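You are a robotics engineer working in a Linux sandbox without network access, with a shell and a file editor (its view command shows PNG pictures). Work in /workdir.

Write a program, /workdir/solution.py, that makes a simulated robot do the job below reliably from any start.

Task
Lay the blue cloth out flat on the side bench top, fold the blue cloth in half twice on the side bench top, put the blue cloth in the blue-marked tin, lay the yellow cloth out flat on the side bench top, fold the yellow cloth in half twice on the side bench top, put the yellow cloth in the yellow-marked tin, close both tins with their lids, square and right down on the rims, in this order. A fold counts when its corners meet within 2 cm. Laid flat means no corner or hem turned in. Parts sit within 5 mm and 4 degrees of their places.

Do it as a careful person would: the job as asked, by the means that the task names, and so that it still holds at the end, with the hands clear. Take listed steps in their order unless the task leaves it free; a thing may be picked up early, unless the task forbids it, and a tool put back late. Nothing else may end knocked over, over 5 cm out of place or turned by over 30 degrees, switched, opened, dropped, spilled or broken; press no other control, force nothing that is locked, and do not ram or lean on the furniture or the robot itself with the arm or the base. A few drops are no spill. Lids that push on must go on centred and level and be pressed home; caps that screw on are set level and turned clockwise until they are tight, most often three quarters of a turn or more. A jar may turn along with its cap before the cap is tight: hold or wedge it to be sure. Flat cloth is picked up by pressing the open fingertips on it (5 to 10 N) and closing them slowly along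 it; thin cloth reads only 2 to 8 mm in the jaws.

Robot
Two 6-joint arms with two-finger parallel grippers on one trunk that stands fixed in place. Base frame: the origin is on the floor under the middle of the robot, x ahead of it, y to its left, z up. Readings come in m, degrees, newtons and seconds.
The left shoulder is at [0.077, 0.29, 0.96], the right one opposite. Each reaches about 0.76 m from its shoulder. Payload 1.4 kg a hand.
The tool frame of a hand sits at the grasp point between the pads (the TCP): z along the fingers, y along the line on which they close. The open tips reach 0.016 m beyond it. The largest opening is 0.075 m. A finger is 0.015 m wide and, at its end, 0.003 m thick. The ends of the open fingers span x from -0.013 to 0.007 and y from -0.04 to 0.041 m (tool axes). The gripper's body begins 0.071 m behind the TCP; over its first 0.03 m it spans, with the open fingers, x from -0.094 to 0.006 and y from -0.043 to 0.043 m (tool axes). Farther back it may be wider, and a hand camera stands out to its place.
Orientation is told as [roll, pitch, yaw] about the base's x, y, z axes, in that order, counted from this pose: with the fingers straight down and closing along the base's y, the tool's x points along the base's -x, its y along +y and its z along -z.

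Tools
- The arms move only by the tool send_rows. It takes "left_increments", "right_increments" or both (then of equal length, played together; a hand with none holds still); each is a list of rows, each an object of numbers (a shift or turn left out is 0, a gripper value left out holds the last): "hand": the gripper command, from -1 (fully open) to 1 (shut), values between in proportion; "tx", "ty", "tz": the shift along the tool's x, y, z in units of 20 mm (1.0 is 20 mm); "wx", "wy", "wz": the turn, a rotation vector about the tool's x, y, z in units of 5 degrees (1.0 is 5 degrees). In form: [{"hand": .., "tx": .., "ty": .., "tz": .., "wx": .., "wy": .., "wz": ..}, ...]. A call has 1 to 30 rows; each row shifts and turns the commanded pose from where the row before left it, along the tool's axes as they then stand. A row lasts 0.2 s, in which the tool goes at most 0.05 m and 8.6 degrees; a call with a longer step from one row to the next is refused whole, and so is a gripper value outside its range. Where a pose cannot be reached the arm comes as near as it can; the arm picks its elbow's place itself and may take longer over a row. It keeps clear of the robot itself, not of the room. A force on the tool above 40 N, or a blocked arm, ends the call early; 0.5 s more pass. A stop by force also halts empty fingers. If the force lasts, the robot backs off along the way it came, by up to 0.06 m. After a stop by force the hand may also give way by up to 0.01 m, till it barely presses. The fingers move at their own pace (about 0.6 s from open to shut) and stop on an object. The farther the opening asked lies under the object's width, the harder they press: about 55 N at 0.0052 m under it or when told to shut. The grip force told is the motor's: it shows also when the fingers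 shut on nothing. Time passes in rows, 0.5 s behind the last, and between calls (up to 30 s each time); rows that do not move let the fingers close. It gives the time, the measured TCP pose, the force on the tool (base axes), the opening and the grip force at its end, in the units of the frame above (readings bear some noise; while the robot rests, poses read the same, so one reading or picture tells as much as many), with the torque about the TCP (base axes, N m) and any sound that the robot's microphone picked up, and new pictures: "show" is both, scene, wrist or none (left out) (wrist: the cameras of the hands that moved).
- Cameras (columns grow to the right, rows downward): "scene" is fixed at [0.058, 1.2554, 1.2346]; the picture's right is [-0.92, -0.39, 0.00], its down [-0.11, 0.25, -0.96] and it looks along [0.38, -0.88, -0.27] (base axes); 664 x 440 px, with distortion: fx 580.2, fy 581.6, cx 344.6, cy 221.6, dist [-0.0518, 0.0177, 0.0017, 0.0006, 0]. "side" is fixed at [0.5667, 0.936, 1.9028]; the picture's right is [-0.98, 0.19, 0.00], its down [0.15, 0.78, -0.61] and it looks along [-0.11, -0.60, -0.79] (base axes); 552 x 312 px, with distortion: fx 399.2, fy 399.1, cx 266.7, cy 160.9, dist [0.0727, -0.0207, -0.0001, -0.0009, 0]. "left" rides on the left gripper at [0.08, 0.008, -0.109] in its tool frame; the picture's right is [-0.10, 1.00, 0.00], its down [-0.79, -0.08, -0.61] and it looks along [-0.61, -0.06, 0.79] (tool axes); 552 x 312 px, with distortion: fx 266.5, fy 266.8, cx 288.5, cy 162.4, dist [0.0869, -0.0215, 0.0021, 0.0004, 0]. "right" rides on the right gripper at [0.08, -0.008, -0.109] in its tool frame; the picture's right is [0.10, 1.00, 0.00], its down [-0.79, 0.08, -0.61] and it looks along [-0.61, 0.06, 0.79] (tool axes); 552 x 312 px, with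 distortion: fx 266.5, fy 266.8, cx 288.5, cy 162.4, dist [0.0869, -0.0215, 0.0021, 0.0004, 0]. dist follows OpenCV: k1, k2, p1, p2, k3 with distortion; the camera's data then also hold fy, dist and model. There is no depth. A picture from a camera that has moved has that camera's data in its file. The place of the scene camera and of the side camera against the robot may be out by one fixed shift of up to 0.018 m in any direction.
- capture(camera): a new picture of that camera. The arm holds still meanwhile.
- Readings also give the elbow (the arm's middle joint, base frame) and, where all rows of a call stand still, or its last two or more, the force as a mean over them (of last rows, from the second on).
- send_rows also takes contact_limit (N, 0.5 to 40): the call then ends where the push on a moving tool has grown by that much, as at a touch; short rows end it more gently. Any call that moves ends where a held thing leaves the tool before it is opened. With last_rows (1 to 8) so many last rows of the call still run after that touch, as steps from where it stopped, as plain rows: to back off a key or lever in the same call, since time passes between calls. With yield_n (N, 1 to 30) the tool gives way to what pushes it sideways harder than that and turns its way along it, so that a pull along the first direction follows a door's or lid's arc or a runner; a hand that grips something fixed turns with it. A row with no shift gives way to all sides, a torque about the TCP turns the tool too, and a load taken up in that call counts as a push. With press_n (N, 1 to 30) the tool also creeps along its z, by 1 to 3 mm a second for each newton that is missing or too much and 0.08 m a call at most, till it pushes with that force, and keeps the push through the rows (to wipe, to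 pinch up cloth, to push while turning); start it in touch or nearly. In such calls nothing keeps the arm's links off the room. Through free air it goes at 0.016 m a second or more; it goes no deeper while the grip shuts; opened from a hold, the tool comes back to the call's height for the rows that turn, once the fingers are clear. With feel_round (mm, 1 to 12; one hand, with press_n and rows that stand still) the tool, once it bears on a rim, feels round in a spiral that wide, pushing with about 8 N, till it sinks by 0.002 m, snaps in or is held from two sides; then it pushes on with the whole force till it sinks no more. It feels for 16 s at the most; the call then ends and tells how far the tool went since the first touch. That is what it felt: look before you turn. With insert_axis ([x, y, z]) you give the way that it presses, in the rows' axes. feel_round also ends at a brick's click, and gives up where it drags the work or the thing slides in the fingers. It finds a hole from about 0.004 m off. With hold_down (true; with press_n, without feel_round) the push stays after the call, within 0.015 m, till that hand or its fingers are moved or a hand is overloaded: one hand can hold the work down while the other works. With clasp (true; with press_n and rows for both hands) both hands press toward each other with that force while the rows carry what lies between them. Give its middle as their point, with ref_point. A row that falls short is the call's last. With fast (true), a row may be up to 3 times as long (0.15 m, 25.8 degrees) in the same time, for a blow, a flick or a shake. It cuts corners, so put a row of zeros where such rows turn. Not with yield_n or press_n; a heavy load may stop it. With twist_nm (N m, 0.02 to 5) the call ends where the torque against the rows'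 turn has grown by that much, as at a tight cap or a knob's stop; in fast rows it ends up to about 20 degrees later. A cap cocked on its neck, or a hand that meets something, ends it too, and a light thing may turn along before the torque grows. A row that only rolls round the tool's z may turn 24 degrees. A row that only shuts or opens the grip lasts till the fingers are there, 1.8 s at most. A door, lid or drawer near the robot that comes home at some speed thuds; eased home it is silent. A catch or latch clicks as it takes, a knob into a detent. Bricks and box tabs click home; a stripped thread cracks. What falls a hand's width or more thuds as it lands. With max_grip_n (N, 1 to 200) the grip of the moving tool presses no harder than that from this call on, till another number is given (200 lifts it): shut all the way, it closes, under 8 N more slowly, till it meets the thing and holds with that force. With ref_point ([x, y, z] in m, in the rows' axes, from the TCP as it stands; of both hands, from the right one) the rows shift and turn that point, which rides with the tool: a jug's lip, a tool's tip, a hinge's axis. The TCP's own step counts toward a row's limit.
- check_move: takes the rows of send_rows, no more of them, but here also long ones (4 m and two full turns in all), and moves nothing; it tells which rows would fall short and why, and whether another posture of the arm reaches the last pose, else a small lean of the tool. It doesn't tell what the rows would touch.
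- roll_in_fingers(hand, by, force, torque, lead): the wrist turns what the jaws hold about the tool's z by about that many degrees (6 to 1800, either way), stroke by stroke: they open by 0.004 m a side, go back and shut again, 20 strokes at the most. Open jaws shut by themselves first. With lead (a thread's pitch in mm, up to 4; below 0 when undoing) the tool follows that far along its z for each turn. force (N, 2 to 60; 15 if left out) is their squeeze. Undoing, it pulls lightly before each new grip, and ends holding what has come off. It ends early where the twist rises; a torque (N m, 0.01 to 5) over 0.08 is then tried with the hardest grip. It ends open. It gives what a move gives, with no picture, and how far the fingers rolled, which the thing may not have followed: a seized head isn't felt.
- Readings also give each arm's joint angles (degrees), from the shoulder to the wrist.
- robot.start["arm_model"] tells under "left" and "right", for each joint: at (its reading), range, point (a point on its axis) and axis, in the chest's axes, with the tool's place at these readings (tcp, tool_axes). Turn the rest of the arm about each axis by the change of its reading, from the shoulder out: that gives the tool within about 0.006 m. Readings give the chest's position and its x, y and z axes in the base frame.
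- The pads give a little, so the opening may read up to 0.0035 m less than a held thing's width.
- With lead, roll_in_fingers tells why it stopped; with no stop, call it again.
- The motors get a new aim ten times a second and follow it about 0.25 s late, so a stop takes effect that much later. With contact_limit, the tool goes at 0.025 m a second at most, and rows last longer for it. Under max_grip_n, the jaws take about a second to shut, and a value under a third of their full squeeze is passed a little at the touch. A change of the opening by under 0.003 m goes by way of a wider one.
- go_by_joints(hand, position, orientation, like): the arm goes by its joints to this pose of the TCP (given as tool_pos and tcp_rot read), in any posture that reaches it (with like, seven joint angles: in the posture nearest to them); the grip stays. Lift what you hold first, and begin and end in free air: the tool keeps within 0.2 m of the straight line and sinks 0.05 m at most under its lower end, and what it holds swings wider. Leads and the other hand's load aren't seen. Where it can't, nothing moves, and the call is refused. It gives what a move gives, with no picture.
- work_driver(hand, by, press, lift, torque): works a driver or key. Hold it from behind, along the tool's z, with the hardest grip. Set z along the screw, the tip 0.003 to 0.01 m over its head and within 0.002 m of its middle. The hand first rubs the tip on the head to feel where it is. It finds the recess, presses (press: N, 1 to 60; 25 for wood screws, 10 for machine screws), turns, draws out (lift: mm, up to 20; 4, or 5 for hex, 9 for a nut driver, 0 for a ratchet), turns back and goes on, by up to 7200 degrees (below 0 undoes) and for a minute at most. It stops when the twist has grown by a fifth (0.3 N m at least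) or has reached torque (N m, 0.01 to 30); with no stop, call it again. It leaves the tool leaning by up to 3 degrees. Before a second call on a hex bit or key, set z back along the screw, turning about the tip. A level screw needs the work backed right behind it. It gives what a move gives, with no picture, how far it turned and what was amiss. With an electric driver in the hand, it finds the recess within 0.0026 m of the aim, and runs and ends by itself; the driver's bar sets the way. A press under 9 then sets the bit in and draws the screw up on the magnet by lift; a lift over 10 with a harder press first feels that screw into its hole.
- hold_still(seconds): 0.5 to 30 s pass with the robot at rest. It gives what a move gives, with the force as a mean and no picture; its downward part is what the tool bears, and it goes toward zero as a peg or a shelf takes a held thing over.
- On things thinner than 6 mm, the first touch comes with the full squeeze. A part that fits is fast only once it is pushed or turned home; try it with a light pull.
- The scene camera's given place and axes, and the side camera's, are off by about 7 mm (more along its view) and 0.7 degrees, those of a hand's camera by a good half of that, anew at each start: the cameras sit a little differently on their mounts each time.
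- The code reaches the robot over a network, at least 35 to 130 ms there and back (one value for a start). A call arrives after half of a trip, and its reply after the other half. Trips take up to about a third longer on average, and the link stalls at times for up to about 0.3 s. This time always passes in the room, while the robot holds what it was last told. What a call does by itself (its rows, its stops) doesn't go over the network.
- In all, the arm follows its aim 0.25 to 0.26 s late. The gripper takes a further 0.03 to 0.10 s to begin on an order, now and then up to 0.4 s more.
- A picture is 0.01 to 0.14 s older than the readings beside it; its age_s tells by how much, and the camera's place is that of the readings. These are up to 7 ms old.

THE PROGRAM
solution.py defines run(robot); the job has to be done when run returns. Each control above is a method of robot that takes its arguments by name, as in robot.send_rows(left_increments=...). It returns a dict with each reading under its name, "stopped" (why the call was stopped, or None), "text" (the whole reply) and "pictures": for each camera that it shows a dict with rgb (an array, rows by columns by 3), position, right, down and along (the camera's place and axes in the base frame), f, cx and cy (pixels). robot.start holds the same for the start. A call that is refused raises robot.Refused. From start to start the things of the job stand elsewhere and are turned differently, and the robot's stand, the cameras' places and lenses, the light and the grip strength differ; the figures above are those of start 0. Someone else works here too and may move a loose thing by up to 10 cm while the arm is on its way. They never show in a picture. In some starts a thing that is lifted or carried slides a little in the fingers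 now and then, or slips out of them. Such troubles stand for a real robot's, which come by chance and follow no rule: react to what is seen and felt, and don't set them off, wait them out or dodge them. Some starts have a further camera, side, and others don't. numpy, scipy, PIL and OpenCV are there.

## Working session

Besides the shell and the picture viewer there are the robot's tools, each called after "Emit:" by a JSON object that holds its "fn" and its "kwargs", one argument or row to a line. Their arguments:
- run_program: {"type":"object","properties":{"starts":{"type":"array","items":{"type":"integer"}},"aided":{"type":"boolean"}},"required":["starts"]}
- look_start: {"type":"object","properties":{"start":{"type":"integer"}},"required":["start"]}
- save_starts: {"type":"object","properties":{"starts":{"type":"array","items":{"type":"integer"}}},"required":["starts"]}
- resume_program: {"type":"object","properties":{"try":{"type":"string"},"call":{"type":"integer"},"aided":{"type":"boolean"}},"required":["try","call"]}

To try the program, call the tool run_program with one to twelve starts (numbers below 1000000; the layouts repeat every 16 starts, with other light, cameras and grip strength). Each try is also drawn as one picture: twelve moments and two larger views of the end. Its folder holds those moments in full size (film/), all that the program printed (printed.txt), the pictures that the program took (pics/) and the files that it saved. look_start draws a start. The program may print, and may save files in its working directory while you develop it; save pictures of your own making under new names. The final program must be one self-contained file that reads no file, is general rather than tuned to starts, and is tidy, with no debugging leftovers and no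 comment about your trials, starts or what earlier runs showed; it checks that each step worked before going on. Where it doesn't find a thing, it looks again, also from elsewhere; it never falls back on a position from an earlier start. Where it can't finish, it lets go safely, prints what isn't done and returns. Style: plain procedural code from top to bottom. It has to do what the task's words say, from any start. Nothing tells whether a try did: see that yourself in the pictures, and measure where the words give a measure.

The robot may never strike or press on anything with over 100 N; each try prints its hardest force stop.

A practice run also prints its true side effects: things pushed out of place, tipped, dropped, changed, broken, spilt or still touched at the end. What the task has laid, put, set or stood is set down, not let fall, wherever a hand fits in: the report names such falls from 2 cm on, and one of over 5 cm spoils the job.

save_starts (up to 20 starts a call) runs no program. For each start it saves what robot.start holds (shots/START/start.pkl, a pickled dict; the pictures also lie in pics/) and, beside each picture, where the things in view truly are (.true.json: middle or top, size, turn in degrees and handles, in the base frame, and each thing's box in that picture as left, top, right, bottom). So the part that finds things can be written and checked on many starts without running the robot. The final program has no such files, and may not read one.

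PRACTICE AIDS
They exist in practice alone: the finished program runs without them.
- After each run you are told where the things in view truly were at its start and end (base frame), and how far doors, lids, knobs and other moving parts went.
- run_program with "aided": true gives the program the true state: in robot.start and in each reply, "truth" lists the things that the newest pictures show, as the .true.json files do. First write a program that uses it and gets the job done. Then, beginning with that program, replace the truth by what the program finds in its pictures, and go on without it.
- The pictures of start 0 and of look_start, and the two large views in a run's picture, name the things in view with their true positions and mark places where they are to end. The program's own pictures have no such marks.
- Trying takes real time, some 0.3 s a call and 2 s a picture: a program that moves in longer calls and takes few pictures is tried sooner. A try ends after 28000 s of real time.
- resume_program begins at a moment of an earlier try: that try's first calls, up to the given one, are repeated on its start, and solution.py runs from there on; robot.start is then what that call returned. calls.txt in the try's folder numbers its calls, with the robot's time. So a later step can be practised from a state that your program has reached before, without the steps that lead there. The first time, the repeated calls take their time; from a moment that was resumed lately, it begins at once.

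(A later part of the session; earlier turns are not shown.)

```bash
cd /workdir; cat dev/p2_vision.py dev/p3_cloth.py
```

```text
# ---------------------------------------------------------------- cameras

def mount(hand):
    """A hand camera's nominal place and axes (right, down, along) in its tool frame."""
    s = SIDE[hand]
    axes = np.array([[-0.0975 * s, -0.7871, -0.609], [0.9952, -0.0771 * s, -0.0597 * s], [0.0, -0.612, 0.7909]])
    return np.array([0.0801, 0.0079 * s, -0.1094]), Rotation.from_matrix(axes).as_matrix()


def lens_pose(hand, pose):
    """The calibrated camera's place and axes when the tool is at pose."""
    place, axes = mount(hand)
    return pose[0] + pose[1] @ (place + ARMS[hand]["lens_shift"]), pose[1] @ turn(ARMS[hand]["lens_turn"]) @ axes


def place_view(view):
    view["tool"] = true_pose(view["hand"], view["joints"], view["going"])
    view["place"], view["axes"] = lens_pose(view["hand"], view["tool"])


def look(hand):
    """A new picture of a hand's camera, with its calibrated pose."""
    view = dict(STATE["robot"].capture(camera=hand)["pictures"][hand])
    place, axes = mount(hand)
    rotation = Rotation.from_matrix(np.array([view["right"], view["down"], view["along"]]).T @ axes.T).as_matrix()
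    view.update(hand=hand, going=ARMS[hand]["going"], gap=STATE["reply"][hand + "_finger_gap"],
                joints=solve(hand, (view["position"] - rotation @ place, rotation)),
                fy=view.get("fy", view["f"]), dist=np.array(view.get("dist", np.zeros(5)), float))
    place_view(view)
    return view


def project(view, points):
    """Pixels (column, row) of points in the base frame."""
    local = (np.asarray(points) - view["place"]) @ view["axes"]
    depth = np.maximum(local[..., 2], 1e-3)
    x, y = local[..., 0] / depth, local[..., 1] / depth
    k1, k2, p1, p2, k3 = view["dist"]
    r = np.minimum(x * x + y * y, 2.5)
    gain = 1 + r * (k1 + r * (k2 + r * k3))
    cross = np.clip(x * y, -2, 2)
    return np.stack([view["f"] * (x * gain + 2 * p1 * cross + p2 * (r + 2 * np.minimum(x * x, 2.5))) + view["cx"],
                     view["fy"] * (y * gain + p1 * (r + 2 * np.minimum(y * y, 2.5)) + 2 * p2 * cross) + view["cy"]], -1)


def rays(view, pixels):
    """Directions of pixels in the camera's own axes."""
    matrix = np.array([[view["f"], 0, view["cx"]], [0, view["fy"], view["cy"]], [0, 0, 1]])
    flat = cv2.undistortPoints(np.asarray(pixels, float).reshape(-1, 1, 2), matrix, view["dist"]).reshape(-1, 2)
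    return np.c_[flat, np.ones(len(flat))]


def on_level(view, pixels, height=0.0):
    """x and y at which the pixels' rays meet the level at this height over the bench."""
    ways = rays(view, pixels) @ view["axes"].T
    reach = (STATE["bench_z"] + height - view["place"][2]) / np.minimum(ways[:, 2], -0.05)
    return view["place"][:2] + ways[:, :2] * reach[:, None]


def sample(view, image, points):
    """The image's values at an array of points (rows, columns, 3); zero outside the picture."""
    pixels = np.clip(project(view, points), -1e4, 1e4).astype(np.float32)
    return cv2.remap(image.astype(np.float32, copy=False), pixels[..., 0], pixels[..., 1], cv2.INTER_LINEAR)


def grid(middle, half, step, height=0.0):
    """Points of a level square, x down the rows and y along the columns."""
    ticks = np.arange(-half, half, step)
    return np.stack(np.broadcast_arrays(middle[0] + ticks[:, None], middle[1] + ticks, STATE["bench_z"] + height), -1)


def box(size):
    return np.ones((size, size), np.uint8)


def closed(mask, size):
    return cv2.morphologyEx(mask.astype(np.uint8), cv2.MORPH_CLOSE, box(size)) > 0


def opened(mask, size):
    return cv2.morphologyEx(mask.astype(np.uint8), cv2.MORPH_OPEN, box(size)) > 0


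def shrunk(mask, size):
    return cv2.erode(mask.astype(np.uint8), box(size)) > 0


def grown(mask, size):
    return cv2.dilate(mask.astype(np.uint8), box(size)) > 0


def blobs(mask, smallest):
    """Masks of the connected patches of at least that many pixels, the largest first."""
    count, labels, stats, _ = cv2.connectedComponentsWithStats(mask.astype(np.uint8))
    order = sorted(range(1, count), key=lambda k: -stats[k, cv2.CC_STAT_AREA])
    return [labels == k for k in order if stats[k, cv2.CC_STAT_AREA] >= smallest]


def tint(view, name):
    """Mask of the blue, yellow or wood-coloured pixels, by colour ratios."""
    red, green, blue = np.moveaxis(np.log(cv2.GaussianBlur(view["rgb"].astype(np.float32), (0, 0), 0.8) + 4), 2, 0)
    if name == "blue":
        return blue - red > 0.45
    if name == "yellow":
        return (green - blue > 0.85) & (red - green < 0.5)
    return (red - blue > 0.3) & (green - blue < 0.7) & (red - green > 0.1)


def viewing_pose(hand, target, reach, rotation, row=-0.33):
    """The pose with this rotation whose camera sees the target from reach away, over the fingertips."""
    place, axes = lens_pose(hand, (np.zeros(3), rotation))
    return target - reach * unit(axes @ [0, row, 1]) - place, rotation


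# ---------------------------------------------------------------- calibration

TIPS = np.array([[0.005, -0.0395, 0.014], [0.005, 0.0395, 0.014]])  # of the open fingers, tool frame
PATCH, PATCH_STEP = 10, 0.0015
DOUBT = np.r_[np.array([1, 1, 1, 2, 2, 3]) * DEG, [0.006] * 3, [0.005] * 3, [0.4 * DEG] * 3]


def find_lettering(view, colour):
    """The pixel in the middle of the black word on a tin's label, or None."""
    points = grid(on_level(view, [view["cx"], view["cy"] / 2])[0], 0.45, 0.002)
    bright = sample(view, view["rgb"].max(2), points)
    label = shrunk(closed(sample(view, tint(view, colour), points) > 0.5, 17), 3)
    ink = (bright < 0.65 * cv2.morphologyEx(bright, cv2.MORPH_CLOSE, box(9))) & label
    for word in blobs(closed(ink, 7), 200):
        (column, row), sides, _ = cv2.minAreaRect(cv2.findNonZero(word.astype(np.uint8)))
        short, long = np.sort(sides) * 0.002
        if 0.058 < long < 0.088 and 0.02 < short < 0.04 and label[grown(word, 7)].mean() > 0.97:
            return project(view, points[0, 0] + [row * 0.002, column * 0.002, 0])
    return None


def find_fingertips(hand, views):
    """Note the mask of the open fingers, which stay dark in all views; return the rays of their tips."""
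    lightest = np.percentile([view["rgb"][..., 0] / view["rgb"][..., 0].mean() for view in views], 75, axis=0)
    lightest = cv2.GaussianBlur(lightest.astype(np.float32), (0, 0), 0.7)
    view, tips, mask = views[0], [], np.zeros(lightest.shape, bool)
    for tip in TIPS:
        column, row = project(view, view["tool"][0] + view["tool"][1] @ tip).astype(int)
        near = lightest[row - 40:row + 60, column - 45:column + 45]
        level = (np.percentile(near, 4) + np.percentile(near, 70)) / 2
        rows, columns = np.nonzero(blobs(near < level, 1)[0])
        top = rows < rows.min() + 3
        tips.append([column - 45 + columns[top].mean(), row - 40 + rows[top].mean() - 1.5])
        mask |= lightest < level
    ARMS[hand]["fingers"] = np.any([part for part in blobs(mask, 500) if part[-1].any()], axis=0)
    ARMS[hand]["lens"] = {key: view[key] for key in ("f", "fy", "cx", "cy", "dist")}
    return rays(view, tips)


def match_patches(views, middle, search):
    """Sightings (view, mark, ray, weight) of patches of wood grain and of the labels, and the marks' heights."""
    points = grid(middle, 0.4, PATCH_STEP)
    maps, usable, on_label = [], [], 0
    for view in views:
        grey = sample(view, cv2.GaussianBlur(np.log(view["rgb"].mean(2) + 5), (0, 0), 0.7), points)
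        maps.append(grey - cv2.GaussianBlur(grey, (0, 0), 3))
        wood = shrunk(closed(sample(view, tint(view, "wood"), points) > 0.5, 7), 2 * PATCH + 9)
        label = shrunk(closed(sample(view, tint(view, "blue") | tint(view, "yellow"), points) > 0.5, 21), 2 * PATCH + 3)
        off_tins = np.min([np.abs(points[..., :2] - tin).max(2) for tin in STATE["tins"].values()], axis=0)
        on_label = off_tins < 0.05
        steep = np.linalg.norm(points - view["place"], axis=2) < 2 * (view["place"][2] - STATE["bench_z"])
        usable.append(steep & ((wood & (off_tins > 0.135)) | (label & on_label)))
    maps, usable = np.array(maps), np.array(usable)
    mean = ((maps * usable).sum(0) / np.maximum(usable.sum(0), 3)).astype(np.float32)
    edge = PATCH + search + 1
    shared = np.pad((usable.sum(0) >= 3)[edge:-edge, edge:-edge], edge).astype(np.uint8)
    marks = cv2.goodFeaturesToTrack(np.clip(mean, -0.08, 0.08), 160, 0.001, 16, mask=shared, blockSize=7)
    sightings, heights = [], []
    for column, row in [] if marks is None else marks[:, 0].astype(int):
        seen = np.nonzero(usable[:, row, column])[0]
        ranges = np.array([np.linalg.norm(views[k]["place"] - points[row, column]) for k in seen])
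        areas = maps[seen, row - edge + 1:row + edge, column - edge + 1:column + edge]
        pattern = np.average(areas[:, search:-search, search:-search], 0, ranges ** -6).astype(np.float32)
        for k, area, reach in zip(seen, areas, ranges):
            score = cv2.matchTemplate(area, pattern, cv2.TM_CCOEFF_NORMED)
            _, best, _, (j, i) = cv2.minMaxLoc(score)
            if best < 0.6 or min(i, j) == 0 or max(i, j) == 2 * search:
                continue
            n = score[i - 1:i + 2, j - 1:j + 2].astype(float)
            mixed = (n[0, 2] + n[2, 0] - n[0, 0] - n[2, 2]) / 4
            peak = np.array([[2 * best - n[0, 1] - n[2, 1], mixed], [mixed, 2 * best - n[1, 0] - n[1, 2]]])
            weak, strong = np.linalg.eigvalsh(peak)
            if weak > 1e-3:
                off = np.linalg.solve(peak, [n[2, 1] - n[0, 1], n[1, 2] - n[1, 0]]) / 2 + [i - search, j - search]
                pixel = project(views[k], points[row, column] + np.r_[off * PATCH_STEP, 0])
                sightings.append((k, len(heights), rays(views[k], pixel)[0], peak / strong / max(reach, 0.25) / 0.004))
        heights.append(0.003 * on_label[row, column])
    return sightings, heights


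def adjust(views, tips, sightings, heights):
    """Fit both arms' errors and the bench's height so that all views agree; return the typical misfit."""
    which, mark, ray, weight = (np.array(column) for column in zip(*sightings))
    heights, squared = np.array(heights), weight @ weight
    drop = np.array([view["place"][2] - STATE["bench_z"] for view in views])[which]
    names = ("offset", "shift", "lens_shift", "lens_turn")

    def misfit(values):
        STATE["bench_z"] = values[-1] / 100
        out = [values[:-1]]
        for hand, errors in zip(HANDS, values[:-1].reshape(2, -1) * DOUBT):
            ARMS[hand].update(zip(names, np.split(errors, [6, 9, 12])))
            place, axes = lens_pose(hand, (np.zeros(3), np.eye(3)))
            local = (TIPS - place) @ axes
            out.append((local / local[:, 2:] - tips[hand])[:, :2].ravel() / 0.0015)
        for view in views:
            place_view(view)
        place = np.array([view["place"] for view in views])[which]
        way = np.einsum("nij,nj->ni", np.array([view["axes"] for view in views])[which], ray)
        fall = place[:, 2] - STATE["bench_z"] - heights[mark]
        spot = place[:, :2] - way[:, :2] * (fall / way[:, 2])[:, None]
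        total, pull = np.tile(np.eye(2) * 1e-6, (len(heights), 1, 1)), np.zeros((len(heights), 2))
        np.add.at(total, mark, squared)
        np.add.at(pull, mark, np.einsum("nij,nj->ni", squared, spot))
        agreed = np.linalg.solve(total, pull[..., None])[..., 0]
        off = (np.einsum("nij,nj->ni", weight, spot - agreed[mark]) * (drop / fall)[:, None]).ravel()
        return np.concatenate(out + [off / (1 + (off / 0.7) ** 2) ** 0.25])

    first = np.concatenate([np.concatenate([ARMS[hand][name] for name in names]) / DOUBT for hand in HANDS])
    best = least_squares(misfit, np.r_[first, STATE["bench_z"] * 100], max_nfev=15).x
    return np.median(np.linalg.norm(misfit(best)[-2 * len(which):].reshape(-1, 2), axis=1))


def calibration_poses(hand, targets, count, rng):
    """Poses that see the targets with joints as different as can be, in an order that is short to travel."""
    poses = []
    for _ in range(6000):
        target = above(targets[rng.integers(len(targets))] + rng.uniform(-0.04, 0.04, 2), 0)
        rotation = attitude(rng.uniform(-np.pi, np.pi), rng.uniform(0, 45 * DEG), rng.uniform(-np.pi, np.pi))
        pose = viewing_pose(hand, target, rng.uniform(0.24, 0.42), rotation)
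        if 0.1 < pose[0][2] - STATE["bench_z"] and unit(target - lens_pose(hand, pose)[0])[2] < -0.6 \
                and leeway(hand, pose) > 5 * DEG and clearance({hand: pose}) > 0.06:
            centres, radii = balls(hand, pose)
            if (centres[:, 0] + radii).max() < targets[:, 0].max() + 0.2 \
                    and (centres[:, 2] - radii).min() > STATE["bench_z"] + 0.08:
                poses.append(pose)
        if len(poses) == 120:
            break
    joints = np.array([solve(hand, pose) for pose in poses]) * [1.5, 1.5, 1, 1, 2, 0.6]
    chosen = [0]
    while len(chosen) < count:
        chosen.append(int(np.linalg.norm(joints[:, None] - joints[chosen], axis=2).min(1).argmax()))
    return [poses[k] for k in sorted(chosen, key=lambda k: joints[k, 5])]


def note_labels(views):
    """Put each tin where the views saw its label's word; return those sightings."""
    sightings = []
    for mark, colour in enumerate(COLOURS):
        spots = []
        for k, view in enumerate(views):
            pixel = find_lettering(view, colour)
            if pixel is not None:
                spots.append(on_level(view, pixel)[0])
                sightings.append((k, mark, rays(view, pixel)[0], np.eye(2) / 0.002))
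        if spots:
            STATE["tins"][colour] = np.median(spots, axis=0)
    return sightings


def calibrate():
    """Look at the bench from many postures and work out the errors of joints and cameras."""
    rng = np.random.default_rng(0)
    views = []
    for yaw, out in ((0, 0.24), (-35, 0.24), (-15, 0.32), (-55, 0.3), (30, 0.26)):
        travel({hand: within_reach(hand, (ARMS[hand]["base"] + np.r_[toward(SIDE[hand] * yaw * DEG / 2) * out, 0.02],
                                          attitude(SIDE[hand] * yaw * DEG))) for hand in HANDS}, rest=2)
        views += [look(hand) for hand in HANDS]
        note_labels(views[-2:])
        if len(STATE["tins"]) == 2 and len(views) >= 4:
            break
    if len(STATE["tins"]) < 2:
        return False
    for _ in range(3):
        tins = np.mean(list(STATE["tins"].values()), axis=0)
        for hand in HANDS:
            park([OTHER[hand]])
            targets = tins + ([[0, 0.06], [-0.03, 0.2], [0, 0.32]] if hand == "left" else [[0, 0], [0.05, 0.05], [-0.03, 0.2]])
            for pose in calibration_poses(hand, targets, 13, rng):
                travel({hand: pose}, rest=3)
                views.append(look(hand))
        tips = {hand: find_fingertips(hand, [view for view in views if view["hand"] == hand]) for hand in HANDS}
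        if fit_views(views, tips):
            STATE["survey"] = views
            return True
        views = []
    return False


def fit_views(views, tips):
    """Calibrate roughly on the labels, then finely on the wood grain."""
    for _ in range(2):
        sightings = note_labels(views)
        if len(sightings) < 10:
            return False
        adjust(views, tips, sightings, [0.003, 0.003])
    for search in (6, 4, 3):
        note_labels(views)
        sightings, heights = match_patches(views, np.mean(list(STATE["tins"].values()), axis=0) + [0, 0.2], search)
        if len(sightings) < 100:
            return False
        misfit = adjust(views, tips, sightings, heights)
    note_labels(views)
    print(f"calibrated on {len(sightings)} sightings, misfit {misfit:.2f}, bench top at {STATE['bench_z']:.3f}")
    return misfit < 0.8


# ---------------------------------------------------------------- seeing cloth

CLOTH = 0.235  # side of a cloth
TIN, TIN_HEIGHT = 0.168, 0.04
MAP_STEP = 0.001
SEAM = {"blue": 0.04, "yellow": 0.025}  # least contrast of the seam along a hem


def cloth_pixels(view, colour):
    """Mask of the pixels that are more than half cloth of this colour."""
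    red, green, blue = np.moveaxis(np.log(cv2.GaussianBlur(view["rgb"].astype(np.float32), (0, 0), 0.8) + 4), 2, 0)
    half = blue - red > 0.03 if colour == "blue" else green - blue > 0.66
    return half & grown(opened(tint(view, colour), 2), 3)


def cloth_and_ground(view, colour, inside_tin=False):
    """Masks of the pixels that show this cloth and of those that show what it lies on."""
    clear = ~grown(ARMS[view["hand"]]["fingers"], 7)
    own = cloth_pixels(view, colour)
    ground = grown(opened((tint(view, "wood") | tint(view, COLOURS[colour == "blue"])) & ~own, 2), 5) | inside_tin
    return own & clear, ground & ~own & clear


def in_tins(points, margin):
    """Mask of the points that lie over a tin or within the margin of one."""
    a, b = STATE["tins"].values()
    along = unit(b - a)
    off = points[..., :2] - (a + b) / 2
    return (np.abs(off @ along) < (distance(a, b) + TIN) / 2 + margin) & (np.abs(off @ [-along[1], along[0]]) < TIN / 2 + margin)


def find_bench(views):
    """Note the bench's nearest and farthest x."""
    points = grid(np.mean(list(STATE["tins"].values()), axis=0) + [0, 0.1], 0.45, 0.004)
    wood = sum(sample(view, tint(view, "wood"), points) for view in views)
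    seen = sum(sample(view, ~ARMS[view["hand"]]["fingers"], points) for view in views)
    top = blobs(opened((wood > 0.6 * seen) & (seen > 1.5), 3), 1)[0]
    rows = np.nonzero(top.sum(1) > 20)[0]
    STATE["near"], STATE["far"] = points[rows[0], 0, 0], points[rows[-1], 0, 0]


def cloth_shape(views, colour, middle, half=0.26, height=0.001, step=MAP_STEP, inside_tin=False):
    """The cloth's footprint as the views agree on it, or None."""
    points = grid(middle, half, step, height)
    cloth, bare = np.sum([[sample(view, mask, points) for mask in cloth_and_ground(view, colour, inside_tin)] for view in views], axis=0)
    share = cloth / np.maximum(cloth + bare, 0.9)
    mask = cv2.GaussianBlur(share, (0, 0), 0.8) > 1 - 0.5 / np.sqrt(np.maximum(cloth + bare, 1))
    parts = blobs(closed(mask, 3) & (in_tins(points, 0.0) == inside_tin), 0.0008 / step ** 2)
    if not parts:
        return None
    contour = max(cv2.findContours(parts[0].astype(np.uint8), cv2.RETR_EXTERNAL, cv2.CHAIN_APPROX_NONE)[0], key=len)[:, 0]
    ring = ndimage.gaussian_filter1d(points[contour[:, 1], contour[:, 0], :2], 1.0, axis=0, mode="wrap")
    ring = np.vstack([ring, ring[:1]])
    length = np.r_[0, np.cumsum(np.linalg.norm(np.diff(ring, axis=0), axis=1))]
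    outline = np.stack([np.interp(np.arange(0, length[-1], 0.001), length, ring[:, k]) for k in (0, 1)], -1)
    filled = ndimage.binary_fill_holes(parts[0])
    return dict(outline=outline, points=points[..., :2], mask=filled, area=filled.sum() * step ** 2,
                middle=points[filled][:, :2].mean(0), bare=bare)


def cross(a, b):
    return a[..., 0] * b[..., 1] - a[..., 1] * b[..., 0]


def fit_line(points):
    """A point on the best line, its direction from the first point to the last, and the scatter about it."""
    middle = points.mean(0)
    way = np.linalg.svd(points - middle, full_matrices=False)[2][0]
    return middle, way * np.sign(way @ (points[-1] - points[0])), cross(points - middle, way).std()


def meeting(a, b):
    """Where two lines (point, direction) meet."""
    return a[0] + a[1] * cross(b[0] - a[0], b[1]) / (cross(a[1], b[1]) or 1e-9)


def along_ring(values, width, axis=0):
    return ndimage.gaussian_filter1d(np.asarray(values, float), width, axis=axis, mode="wrap")


def stitch_brightness(view, colour):
    """A picture in which the pale thread stands out from the cloth."""
    return np.log(view["rgb"] @ ([0.6, 0.4, 0.0] if colour == "blue" else [0.0, 0.3, 0.7]) + 5)


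def stitching(view, colour, outline):
    """For each point of the outline, the contrast of a hem's seam just inside it, and how well the view shows that."""
    tangent = np.roll(outline, -4, 0) - np.roll(outline, 4, 0)
    inward = np.c_[-tangent[:, 1], tangent[:, 0], np.zeros(len(outline))] / np.linalg.norm(tangent, axis=1)[:, None]
    points = np.c_[outline, np.full(len(outline), STATE["bench_z"] + 0.001)]
    depths = np.arange(-0.008, 0.008, 0.0005)[:, None, None]
    cloth = cloth_pixels(view, colour)
    edge = along_ring(0.008 - sample(view, cloth, points + depths * inward).sum(0) * 0.0005, 2)
    across = points + (depths + 0.006 + edge[:, None]) * inward
    shown = sample(view, ~grown(ARMS[view["hand"]]["fingers"], 5), across).min(0) * (np.abs(edge) < 0.007)
    profile = along_ring(sample(view, stitch_brightness(view, colour), across), 4, axis=1)
    ridge = (profile[11:19] - np.maximum(profile[6:14], profile[16:24])).max(0)
    way = view["place"] - points
    return ridge, ndimage.minimum_filter1d(shown, 13, mode="wrap") * way[:, 2] * 0.25 ** 3 / (way * way).sum(1) ** 2


def read_hems(shape, views, colour):
    """Mark the points of the outline that are hem and not fold."""
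    ridge, weight = np.array([stitching(view, colour, shape["outline"]) for view in views]).transpose(1, 0, 2)
    shape["shown"] = weight.sum(0)
    shape["seam"] = (np.clip(ridge / SEAM[colour], -1, 3) * weight).sum(0) / (shape["shown"] + 0.01)
    shape["hem"] = shape["seam"] > 0.8


def find_vertices(shape):
    """Indices of the outline's kinks, and the angle by which it turns left at each of its points."""
    outline = shape["outline"]
    ahead, behind = np.roll(outline, -12, 0) - outline, outline - np.roll(outline, 12, 0)
    bend = along_ring(np.arctan2(cross(behind, ahead), (ahead * behind).sum(1)), 1)
    size = np.abs(bend)
    return np.nonzero((size > 35 * DEG) & (size == ndimage.maximum_filter1d(size, 17, mode="wrap")))[0], bend


def find_corners(shape):
    """Indices of the cloth's own corners on the outline: two hems meet there at about a right angle."""
    vertices, bend = find_vertices(shape)
    return [k for k in vertices if 60 * DEG < bend[k] < 112 * DEG
            and all(shape["hem"].take(k + way * np.arange(8, 20), mode="wrap").mean() > 0.5 for way in (1, -1))]


def find_hems(shape):
    """Stretches (first index, last index) of the outline that run along one hem."""
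    count = len(shape["outline"])
    hem = ndimage.grey_closing(shape["hem"].astype(np.uint8), 19, mode="wrap") > 0
    hem[find_vertices(shape)[0]] = False
    breaks = np.nonzero(~hem)[0]
    return [(first, last) for first, last in zip(breaks, np.roll(breaks, -1)) if (last - first) % count > 30]


def plan_views(hand, targets, count, sharp):
    """Poses from which the hand's camera sees the targets steeply and from different sides; sharp asks for near ones."""
    rng = STATE["chance"]
    middle = (targets.min(0) + targets.max(0)) / 2
    points = np.c_[targets, np.full(len(targets), STATE["bench_z"])]
    out = heading(middle - ARMS[hand]["base"][:2])
    clear = np.pad(~grown(ARMS[hand]["fingers"], 25)[12:-12, 12:-12], 12).astype(np.float32)
    options = []
    for _ in range(2500):
        aim = above(middle + rng.uniform(0, 0.7) * (targets[rng.integers(len(targets))] - middle), 0)
        upright = aim, attitude(out + rng.uniform(-100, 100) * DEG, rng.uniform(-36, 10) * DEG)
        rotation = leant(upright, max(rng.uniform(-20, 45), 0) * DEG, out)[1]
        pose = viewing_pose(hand, aim, rng.uniform(0.21, 0.45), rotation, rng.uniform(-0.36, -0.2))
        if pose[0][2] < STATE["bench_z"] + 0.085 or leeway(hand, pose) < 2.5 * DEG:
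            continue
        view = dict(ARMS[hand]["lens"])
        view["place"], view["axes"] = lens_pose(hand, pose)
        reach = np.linalg.norm(view["place"] - points, axis=1)
        steep = (view["place"][2] - aim[2]) / reach
        options.append((pose, view["place"], sample(view, clear, points[None])[0] * steep * (0.21 / reach) ** (1.5 if sharp else 0.3)))
        if len(options) == 250:
            break
    poses, places, wanted = [], [], np.ones(len(targets))
    for _ in range(count if options else 0):
        pose, place, seen = max(options, key=lambda o: (o[2] @ wanted) * (0.1 + min([0.12] + [distance(o[1], p) for p in places])))
        poses.append(pose)
        places.append(place)
        wanted *= np.exp(-2.5 * seen)
    poses.sort(key=lambda pose: solve(hand, pose)[5])
    return poses if ARMS[hand]["joints"][5] < 0 else poses[::-1]


def views_of(hand, targets, count, sharp=False):
    return [look(hand) for pose in plan_views(hand, targets, count, sharp) if travel({hand: pose}, gaps={hand: OPEN}, rest=2)]


def around(middle, radius):
    return np.array([middle[:2] + radius * toward(angle) for angle in np.arange(0, 360, 20) * DEG])


def survey_cloth(colour, height=0.001):
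    """Look at the cloth until all of its outline has been seen from close by."""
    targets, views, shape = STATE["cloths"][colour], [], None
    for count in (2, 3, 2, 2):
        views += views_of("left", targets, count, shape is not None)
        middle, rough = (targets.mean(0), True) if shape is None else (shape["middle"], False)
        shape = cloth_shape(views, colour, middle, height=height) if views else None
        if shape is None:
            search_bench()
            targets = STATE["cloths"][colour]
            continue
        read_hems(shape, views, colour)
        STATE["cloths"][colour] = targets = shape["outline"][::20]
        if not rough:
            targets = shape["outline"][shape["shown"] < 0.05][::8]
            if len(targets) < 8:
                break
    return shape


def find_cloths(views):
    """Note roughly where the cloths lie."""
    middle = np.mean(list(STATE["tins"].values()), axis=0)
    for colour in COLOURS:
        shape = cloth_shape(views, colour, middle + [0, 0.35], 0.5, 0.01, 0.004)
        if shape is not None:
            STATE["cloths"][colour] = shape["outline"][::25]


def search_bench():
    """Sweep the left hand's camera along the bench for the cloths."""
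    x = (STATE["near"] + STATE["far"]) / 2
    y = max(tin[1] for tin in STATE["tins"].values())
    find_cloths([view for spot in ([x - 0.1, y + 0.3], [x - 0.1, y + 0.52], [x + 0.08, y + 0.5])
                 for view in views_of("left", around(np.array(spot), 0.15), 1)])
```

```bash
cd /workdir; cat dev/p4_hold.py dev/p5_flat.py
```

```text
# ---------------------------------------------------------------- pinching cloth

PINCH_GAP = 0.034
PINCH_PUSH = 6.0  # friction adds about 3 N
MARGIN = 0.007  # from the cloth's edge to a fingertip


def clear_of_tins(pose):
    centres, radii = ball_centres(pose), HAND_BALLS[:, 3]
    low = centres[:, 2] - radii < STATE["bench_z"] + TIN_HEIGHT + 0.005
    return not in_tins(centres[low], radii[low] + 0.005).any()


def closing_pose(grip, part, height=0.0):
    """The pose when the jaws have shut by this part.

    Two fingers on the cloth close evenly and pinch up its top layer. In a scoop the inner finger
    stays and pins all layers, and the hand tilts to keep the outer one on the bench, under their hems.
    """
    outer, inner = grip["bite"]
    if not grip["layers"]:
        return tip_pose((outer + inner) / 2, height, grip["rotation"])
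    gap = distance(outer, inner) * (1 - part)
    tilt = min(np.arctan2(0.001 + 0.00065 * grip["layers"], gap) - 2.7 * DEG, 10 * DEG)
    pose = tip_pose(inner + (outer - inner) * (1 - part) / 2, height + np.sin(tilt) * gap / 2, grip["rotation"])
    return leant(pose, tilt, heading(inner - outer))


def find_bite(grip, mask):
    """The places (outer, inner) of the two fingertips nearest to the grip's target, or None."""
    points, target = grip["points"], grip["target"]
    across = toward(grip["yaw"] + np.pi / 2)
    if grip["layers"]:
        strip = (points[mask & (np.abs(cross(points - target, across)) < 0.008)] - target) @ across
        if len(strip) < 600:
            return None
        way = -np.sign(strip.mean())
        edge = target + way * across * np.percentile(way * strip, 99)
        return edge + way * across * 0.012, edge - way * across * (grip["gap"] - 0.003)
    depth = ndimage.distance_transform_edt(mask) * MAP_STEP
    rows, columns = np.round(across * grip["gap"] / 2 / MAP_STEP).astype(int)
    room = np.minimum(np.roll(depth, (rows, columns), (0, 1)), np.roll(depth, (-rows, -columns), (0, 1)))
    spot = points.reshape(-1, 2)[np.where(room >= MARGIN, np.linalg.norm(points - target, axis=2), 1).argmin()]
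    if distance(spot, target) > 0.025 + grip["gap"] / 2:
        return None
    return sorted([spot + across * grip["gap"] / 2, spot - across * grip["gap"] / 2], key=lambda tip: distance(tip, target))


def make_grip(hand, shape, target, yaw, layers=0, least_lean=-21):
    """The most upright pinch with this yaw next to the target (a scoop, if layers are given), or None."""
    row, column = np.round((target - shape["points"][0, 0]) / MAP_STEP).astype(int)
    near = np.s_[max(row - 90, 0):row + 90, max(column - 90, 0):column + 90]
    grip = dict(points=shape["points"][near], mask=shape["mask"][near], target=target, yaw=yaw, gap=PINCH_GAP, layers=layers)
    grip["bite"] = find_bite(grip, grip["mask"])
    if grip["bite"] is None or in_tins(np.array(grip["bite"]), 0.022).any():
        return None
    for lean in sorted(range(least_lean, 43, 3), key=abs):
        grip.update(rotation=attitude(yaw, lean * DEG), cost=abs(lean * DEG) + distance(grip["bite"][0], target) / 0.02)
        poses = closing_pose(grip, 1), closing_pose(grip, 0, 0.04)
        if all(leeway(hand, pose) > DEG for pose in poses) and clear_of_tins(poses[0]):
            return grip
    return None


def find_grips(hand, shape, target):
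    """All ways for the hand to pinch the cloth next to the target."""
    yaws = heading(target - ARMS[hand]["base"][:2]) + np.arange(-105, 106, 15) * DEG
    return [grip for yaw in yaws if (grip := make_grip(hand, shape, target, yaw))]


def holds(hand):
    return STATE["reply"][hand + "_finger_gap"] > 0.0004


def follow_edge(grip, own, bare):
    """Shift the grip's target and mask to where the cloth's edge shows now; tell whether it was found."""
    row, column = np.round((grip["target"] - grip["points"][0, 0]) / MAP_STEP).astype(int) + 60
    pattern = np.pad(grip["mask"] - 0.5, 60)[row - 25:row + 26, column - 25:column + 26]
    pattern = np.where(pattern > 0, 1 / max((pattern > 0).sum(), 1), -1 / max((pattern <= 0).sum(), 1)) / 2
    area = np.pad(own * 1.0 - bare, 60)[row - 60:row + 61, column - 60:column + 61]
    score = cv2.matchTemplate(area.astype(np.float32), pattern.astype(np.float32), cv2.TM_CCORR)
    shifts = np.indices(score.shape) - 35
    shift = shifts.reshape(2, -1)[:, (score - 0.004 * np.hypot(*shifts)).argmax()]
    print("   follow", shift, "%.2f" % score.max())
    mask = ndimage.shift(grip["mask"], shift, order=0, mode="nearest")
    grip.update(target=grip["target"] + shift * MAP_STEP, mask=grown(mask, 15) & ~bare & (mask | own))
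    return score.max() > 0.45


def approach(hand, colour, grip):
    """Look at the place from close by and bring the open fingertips just over it."""
    rotation, spot = grip["rotation"], np.mean(grip["bite"], axis=0)
    if not (travel({hand: within_reach(hand, tip_pose(spot, 0.08, rotation))}, gaps={hand: OPEN})
            and move({hand: within_reach(hand, tip_pose(spot - 0.03 * toward(grip["yaw"]), 0.058, rotation))}, rest=2)):
        return False
    view = look(hand)
    level = np.dstack([grip["points"], np.full(grip["mask"].shape, STATE["bench_z"] + 0.001)])
    found = follow_edge(grip, *(sample(view, mask, level) > 0.5 for mask in cloth_and_ground(view, colour)))
    bite = find_bite(grip, grip["mask"]) if found else None
    if bite is None:
        print("the cloth isn't where it was seen")
        return False
    grip["bite"] = bite
    high, low = closing_pose(grip, 0, 0.05), closing_pose(grip, 0, 0.018)
    play({hand: straight(aimed(hand), high, 2) + straight(high, low, 3)}, gaps={hand: distance(*bite)}, rest=2)
    settle({hand: low}, 0.002)
    return not cut_short()


def shut_on(grips):
    """Press the fingertips down and shut them slowly; return the hands that got nothing, open and lifted again."""
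    parts = np.linspace(0, 1, 11).repeat(2)  # the jaws don't follow steps of under 3 mm
    push = PINCH_PUSH + 3 * any(grip["layers"] for grip in grips.values())
    paths = {hand: straight(aimed(hand), closing_pose(grip, 0), 5) + [closing_pose(grip, part) for part in parts]
             for hand, grip in grips.items()}
    gaps = {hand: distance(*grip["bite"]) * np.r_[np.ones(5), 1 - parts] for hand, grip in grips.items()}
    slants = {hand: 0.2 * unit(grip["bite"][1] - grip["bite"][0]) for hand, grip in grips.items() if grip["layers"]}
    done = play(paths, gaps, [0, 0, 0, 0, 0, push / 2, push], slants, rest=3, free=False)
    for _ in range(4):  # a ply that slides in the closing jaws ends the call
        if done or "left the tool" not in cut_short():
            break
        k = max(5, min(np.abs(gaps[hand] - STATE["reply"][hand + "_finger_gap"]).argmin() for hand in grips))
        done = play({hand: paths[hand][k:] for hand in grips}, {hand: gaps[hand][k:] for hand in grips}, push, slants, rest=3, free=False)
    for hand in grips:
        DEV(hand, grips[hand])
    if done:
        move({hand: here(hand, 0.012) for hand in grips}, stride=0.005, rest=2)
    missed = [hand for hand in grips if not (done and holds(hand))]
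    if missed:
        play({hand: [closing_pose(grips[hand], part, 0.001 * grips[hand]["layers"]) for part in (1, 1, 0.8, 0.6, 0.4, 0.2, 0)] for hand in missed},
             {hand: gaps[hand][0] * np.r_[0, np.linspace(0, 1, 6)] for hand in missed}, push=PINCH_PUSH / 3 * done, free=False)
        rise(missed, 0.06, stride=0.02)
    return missed


def pinch(colour, grips):
    """Pinch the cloth with one hand or with both at once, trying again with a wider bite where it fails."""
    missed = list(grips)
    for _ in range(3):
        if not all(approach(hand, colour, grips[hand]) for hand in missed):
            return False
        missed = shut_on({hand: grips[hand] for hand in missed})
        if not missed:
            return all(holds(hand) for hand in grips)
        for hand in missed:
            grips[hand]["gap"] += 0.007
    return False


def release(shifts, gap=PINCH_GAP, push=0.0):
    """Open the fingers while the hands shift, which smooths the pinched cloth out, and lift them."""
    play({hand: [aimed(hand)] * 2 + straight(aimed(hand), (aimed(hand)[0] + np.r_[shift, 0], aimed(hand)[1]), 10)
          for hand, shift in shifts.items()},
         gaps={hand: np.r_[0, np.linspace(0, gap, 10)] for hand in shifts}, push=[push / 2, push], rest=1, free=False)
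    rise(shifts, 0.08, stride=0.02)


def carry(route, stride=0.025, **options):
    """Move the hands in step through a list of their poses; tell whether they still hold cloth."""
    paths = {hand: [] for hand in route[0]}
    last = {hand: aimed(hand) for hand in paths}
    for goals in map(apart, route):
        count = max(steps_between(last[hand], goals[hand], stride) for hand in paths)
        for poses in zip(*(straight(last[hand], goals[hand], count) for hand in paths)):
            for hand, pose in apart(dict(zip(paths, poses))).items():
                paths[hand].append(pose)
        last = goals
    return play(paths, free=False, **options) and all(holds(hand) for hand in paths)


def here(hand, height, shift=0.0):
    """The hand's present pose, with the fingertips at this height and shifted."""
    return tip_pose(tip_of(aimed(hand))[:2] + shift, height, aimed(hand)[1])


def work_spot(colour, depth=CLOTH, wanted=0.02):
    """The middle of a place for cloth of this depth: near the robot, between the tins and the other cloth."""
    x = max(STATE["near"] + 0.03 + depth / 2, ARMS["left"]["base"][0] + 0.335)
    lowest = max(tin[1] for tin in STATE["tins"].values()) + TIN / 2 + CLOTH / 2 + 0.045
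    y = max(wanted, lowest + 0.035)
    for other, outline in STATE["cloths"].items():
        beside = outline[np.abs(outline[:, 0] - x) < depth / 2 + 0.04]
        if other != colour and len(beside):
            y = min(y, beside[:, 1].min() - CLOTH / 2 - 0.04)
    return np.array([x, max(y, lowest)])


def set_down(colour):
    """Lower cloth that the hands may still hold on to the free part of the bench and let go."""
    shut = [hand for hand in HANDS if ARMS[hand]["gap"] == 0]
    if not shut:
        return
    tips = np.array([tip_of(measured(hand)) for hand in shut])
    if any(holds(hand) for hand in shut):
        if tips[:, 2].max() > STATE["bench_z"] + 0.1:
            shift = work_spot(colour) - tips[:, :2].mean(0)
            carry([{hand: here(hand, 0.22, shift) for hand in shut}])
        carry([{hand: here(hand, 0.02) for hand in shut}])
    release({hand: np.zeros(2) for hand in shut})


# ---------------------------------------------------------------- holding an edge with both hands

def jaws(grip):
    """Where the fingertips meet."""
    return tip_of(closing_pose(grip, 1))[:2]


def tilted_away(hand, grips):
    """The pose in which a hand that holds its grip leaves room for the other one, or None."""
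    grip, other = grips[hand], grips[OTHER[hand]]
    for lean in range(0, 46, 6):
        pose = within_reach(hand, leant(closing_pose(grip, 1, 0.006), lean * DEG, heading(jaws(other) - jaws(grip))))
        if leeway(hand, pose) > 0 and clear_of_tins(pose) and all(
                clearance({hand: pose, OTHER[hand]: tip_pose(jaws(other) - back * toward(other["yaw"]), height, other["rotation"])})
                > ARM_ROOM for back, height in ((0, 0), (0, 0.08), (0.03, 0.058))):
            return pose
    return None


def hem_scoops(shape, ends, twist):
    """The pairs (none or one) of scoops across a hem near its ends; held so, the cloth hangs without waves."""
    pair = [make_grip(hand, shape, end + unit(other - end) * 0.02, -SIDE[hand] * np.pi / 2 - twist, 1, 9)
            for hand, end, other in zip(HANDS, ends, ends[::-1])]
    return [pair] if all(pair) else []


def plan_hold(shape, edges, ways=(1, -1)):
    """The best grips on the two ends of one of the edges (cost, end, end, shortfall, whole hem?), or None.

    The edge is to be turned to run along y. Then the hands have the plan's yaws, and the
    edge faces along x (way +1) or against it (way -1).
    """
    options, known = [], {}
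    for cost, first, last, shortfall, whole in edges:
        for ends, shift in (((first, last), shortfall / 2), ((last, first), -shortfall / 2)):
            twist = wrap(np.pi / 2 - heading(ends[0] - ends[1]))
            way = 1 if cross(ends[0] - ends[1], shape["middle"] - ends[1]) > 0 else -1
            if abs(twist) > 115 * DEG or way not in ways:
                continue
            keys = [(hand, *end) for hand, end in zip(HANDS, ends)]
            for key in set(keys) - set(known):
                known[key] = find_grips(key[0], shape, np.array(key[1:]))
            for pair in list(itertools.product(*(known[key] for key in keys))) + (hem_scoops(shape, ends, twist) if whole else []):
                wanted = np.array([grip["yaw"] + twist for grip in pair])
                yaws = wanted if pair[0]["layers"] else np.clip(wanted, -55 * DEG, 55 * DEG)
                effort = -3 if pair[0]["layers"] else (2 * abs(wanted - yaws) + 0.3 * abs(yaws)).sum()
                options.append(dict(cost=cost + (effort + sum(grip["cost"] for grip in pair) + abs(twist)) / 2,
                                    grips=dict(zip(HANDS, pair)), yaws=dict(zip(HANDS, yaws)), way=way, twist=twist, shift=shift))
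    for plan in sorted(options, key=lambda plan: plan["cost"])[:300]:
        for plan["first"] in HANDS:
            if tilted_away(plan["first"], plan["grips"]):
                return plan
    return None


def pinch_in_turn(colour, plan):
    grips, first = plan["grips"], plan["first"]
    return pinch(colour, {first: grips[first]}) and carry([{first: tilted_away(first, grips) or here(first, 0.006)}]) \
        and pinch(colour, {OTHER[first]: grips[OTHER[first]]})


def span():
    return distance(*(tip_of(measured(hand)) for hand in HANDS))


def edge_at(plan, x, y, height, twist=0.0, lean=0.0):
    """Poses of the hands that hold the edge with its middle at x, y, turned by twist from the y axis."""
    return {hand: leant(tip_pose([x, y] + toward(np.pi / 2 + twist) * SIDE[hand] * plan["width"] / 2, height,
                                 attitude(plan["yaws"][hand] + twist)), lean, twist) for hand in HANDS}


def hang(plan, x, y, height):
    """Lift the pinched edge to this place and turn it to run along y."""
    first, last = {hand: here(hand, 0.05) for hand in HANDS}, edge_at(plan, x, y, height)
    route = [first]
    for k, poses in enumerate(zip(*(straight(first[hand], last[hand], 4) for hand in HANDS))):
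        left, right = (tip_of(pose)[:2] for pose in poses)
        route.append({hand: tip_pose((left + right) / 2 + SIDE[hand] * unit(left - right) * plan["width"] / 2,
                                     height * (0.55, 0.8, 0.95, 1)[k], pose[1]) for hand, pose in zip(HANDS, poses)})
    return carry(route, rest=3)


def slip_off(shifts):
    """Open the fingers just above the cloth, so that scooped hems unfold, and draw the hands outward and up."""
    move({hand: here(hand, 0.014, shift * 0.3) for hand, shift in shifts.items()}, gaps={hand: 0.022 for hand in shifts},
         stride=0.004, rest=2, free=False)
    move({hand: within_reach(hand, here(hand, 0.035, shift * 0.7)) for hand, shift in shifts.items()}, stride=0.01, free=False)
    rise(shifts, 0.08)


def let_go(plan):
    """Leave the held corners flat: slip off scooped ones, press pinched ones down and stroke them outward."""
    ways = {hand: toward(heading(grip["bite"][0] - grip["bite"][1]) + plan["yaws"][hand] - grip["yaw"])
            for hand, grip in plan["grips"].items()}
    shifts = {hand: way * 0.7 * PINCH_GAP for hand, way in ways.items()}
    if plan["grips"]["left"]["layers"]:
        slip_off(shifts)
    else:
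        carry([{hand: here(hand, 0) for hand in HANDS}], stride=0.004)
        release(shifts, push=4)


# ---------------------------------------------------------------- laying flat

ROUNDS = 14


def spread(plan, middle):
    """Lift the cloth by the held edge, pull that taut and lay the cloth down, trailing behind it."""
    way, high = plan["way"], CLOTH + 0.03
    first, last = middle[0] - way * (CLOTH / 2 + 0.07), middle[0] + way * (CLOTH / 2 - 0.015)
    if way > 0:
        first = max(first, STATE["near"] - 0.03, ARMS["left"]["base"][0] + 0.18)
    plan["width"] = span()
    y = middle[1] + max(plan["width"] - CLOTH + 0.03, 0) / 2
    if not hang(plan, first, y, high):
        return False
    while span() > plan["width"] - 0.011 and plan["width"] < 1.3 * CLOTH:
        plan["width"] += 0.016
        y = middle[1] + max(plan["width"] - CLOTH + 0.03, 0) / 2
        if not carry([edge_at(plan, first, y, high)], stride=0.004, rest=2):
            return False
    print("taut at %.3f of %.3f" % (span(), plan["width"]))
    plan["width"] = span() + 0.004
    roll = -way * 25 * DEG * plan["grips"]["left"]["layers"]
    if not carry([edge_at(plan, x, y, height, 0, lean) for x, height, lean in (
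            (first + way * 0.01, 0.225, 0), (first + way * 0.06, 0.203, 0), (first + way * 0.11, 0.172, 0),
            (last - way * 0.02, 0.025, roll), (last - way * 0.007, 0.013, roll), (last, 0.008, roll))], stride=0.02):
        return False
    let_go(plan)
    return True


def draw_out(colour, shape):
    """Lift the heap by a corner, or else by a tip of it, and trail it over the free part of the bench."""
    corners, (vertices, bend) = find_corners(shape), find_vertices(shape)
    options = [(grip["cost"] + 2 * (k not in corners) + (not shape["hem"][k]) + STATE["chance"].uniform(0, 0.7)
                + tried_before(grip["target"]), grip)
               for k in list(vertices[bend[vertices] > 0]) + list(range(0, len(bend), 80))
               for grip in find_grips("left", shape, shape["outline"][k])]
    if not options:
        return False
    grip = min(options, key=lambda option: option[0])[1]
    STATE["tried"].append(grip["target"])
    if not pinch(colour, {"left": grip}):
        return False
    tail, head = work_spot(colour) + [0.05, -0.1], work_spot(colour) + [-0.04, 0.17]
    rotation = attitude(np.clip(yaw_of(aimed("left")[1]), -50 * DEG, 20 * DEG))
    top = tip_pose(tail, 0.33, rotation)
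    up = [here("left", 0.05), here("left", 0.2, (shape["middle"] - grip["target"]) / 2), straight(here("left", 0.33), top, 2)[0], top]
    down = [tip_pose(tail + (head - tail) * part, height, rotation) for part, height in ((0.2, 0.25), (0.9, 0.03), (1, 0.008))]
    if not (carry([{"left": pose} for pose in up], stride=0.03, rest=3) and carry([{"left": pose} for pose in down])):
        return False
    release({"left": unit(head - tail) * PINCH_GAP / 2})
    return True


def tried_before(target):
    """The extra cost of a target for the attempts that have just failed near it."""
    return 1.5 * sum(distance(target, tried) < 0.03 for tried in STATE["tried"])


def rated_edges(shape):
    """Pairs of outline points to spread the cloth by, the best first: ends of a hem, or tips far apart."""
    outline, corners, (vertices, bend) = shape["outline"], find_corners(shape), find_vertices(shape)
    pairs = []
    for first, last in find_hems(shape):
        length = (last - first) % len(outline) * 0.001
        if 0.13 < length < 1.1 * CLOTH:
            loose = [k not in corners for k in (first, last)]
            pairs.append((max(CLOTH - length, 0) / 0.025 + 1.5 * sum(loose), first, last, (CLOTH - length) * (loose[1] - loose[0]),
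                          distance(outline[first], outline[last]) > 0.21))
    for a, b in itertools.combinations(vertices[bend[vertices] > 0], 2):
        if distance(outline[a], outline[b]) > 0.16:
            pairs.append((10 - 8 * distance(outline[a], outline[b]) + sum(k not in corners for k in (a, b)), a, b, 0, False))
    return sorted([(cost + STATE["chance"].uniform(0, 0.7) + tried_before(outline[a]) + tried_before(outline[b]),
                    outline[a], outline[b], *rest) for cost, a, b, *rest in pairs], key=lambda edge: edge[0])


def find_quad(shape):
    """Corners of the four-sided figure that fits the outline: near right, far right, far left, near left."""
    outline = shape["outline"]
    middle, _, angle = cv2.minAreaRect(outline.astype(np.float32))
    sides = []
    for normal in wrap(angle * DEG, np.pi / 2) + np.array([2, 3, 0, 1]) * np.pi / 2:
        out, along = (outline - middle) @ toward(normal), (outline - middle) @ toward(normal + np.pi / 2)
        sides.append(fit_line(outline[out.max() - out < np.minimum(along.max() - np.abs(along) - 0.01, out.max())]))
    return np.array([meeting(sides[k], sides[(k + 1) % 4]) for k in range(4)])


def off_outline(shape, points):
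    return np.linalg.norm(shape["outline"] - points[:, None], axis=2).min(1)


def lies_flat(shape):
    """Whether the footprint is the whole square, with four sharp corners."""
    quad = find_quad(shape)
    sides = np.linalg.norm(quad - np.roll(quad, 1, 0), axis=1)
    print("flat? area %.2f hem %.2f corners %d" % (shape["area"] / CLOTH ** 2, shape["hem"].mean(), len(find_corners(shape))),
          np.round(sides * 1e3), np.round(off_outline(shape, quad) * 1e3))
    return shape["area"] > 0.96 * CLOTH ** 2 and np.abs(sides / CLOTH - 1).max() < 0.06 and off_outline(shape, quad).max() < 0.012


def lay_flat(colour):
    """Spread the cloth again and again until it lies flat; return its footprint, or None."""
    for _ in range(ROUNDS):
        shape = survey_cloth(colour)
        DEV("state")
        if shape is None:
            return None
        if lies_flat(shape):
            return shape
        plan = plan_hold(shape, rated_edges(shape)[:8])
        if plan is None:
            done = draw_out(colour, shape)
        else:
            print("plan: way", plan["way"], "cost %.1f" % plan["cost"], "yaws", np.round(np.array(list(plan["yaws"].values())) / DEG))
            STATE["tried"] += [grip["target"] for grip in plan["grips"].values()]
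            done = pinch_in_turn(colour, plan) and spread(plan, work_spot(colour) + [0, plan["shift"]])
        set_down(colour)
        park(["right"])
        if done:
            STATE["cloths"][colour], STATE["tried"] = around(work_spot(colour), 0.16), []
    return None
```

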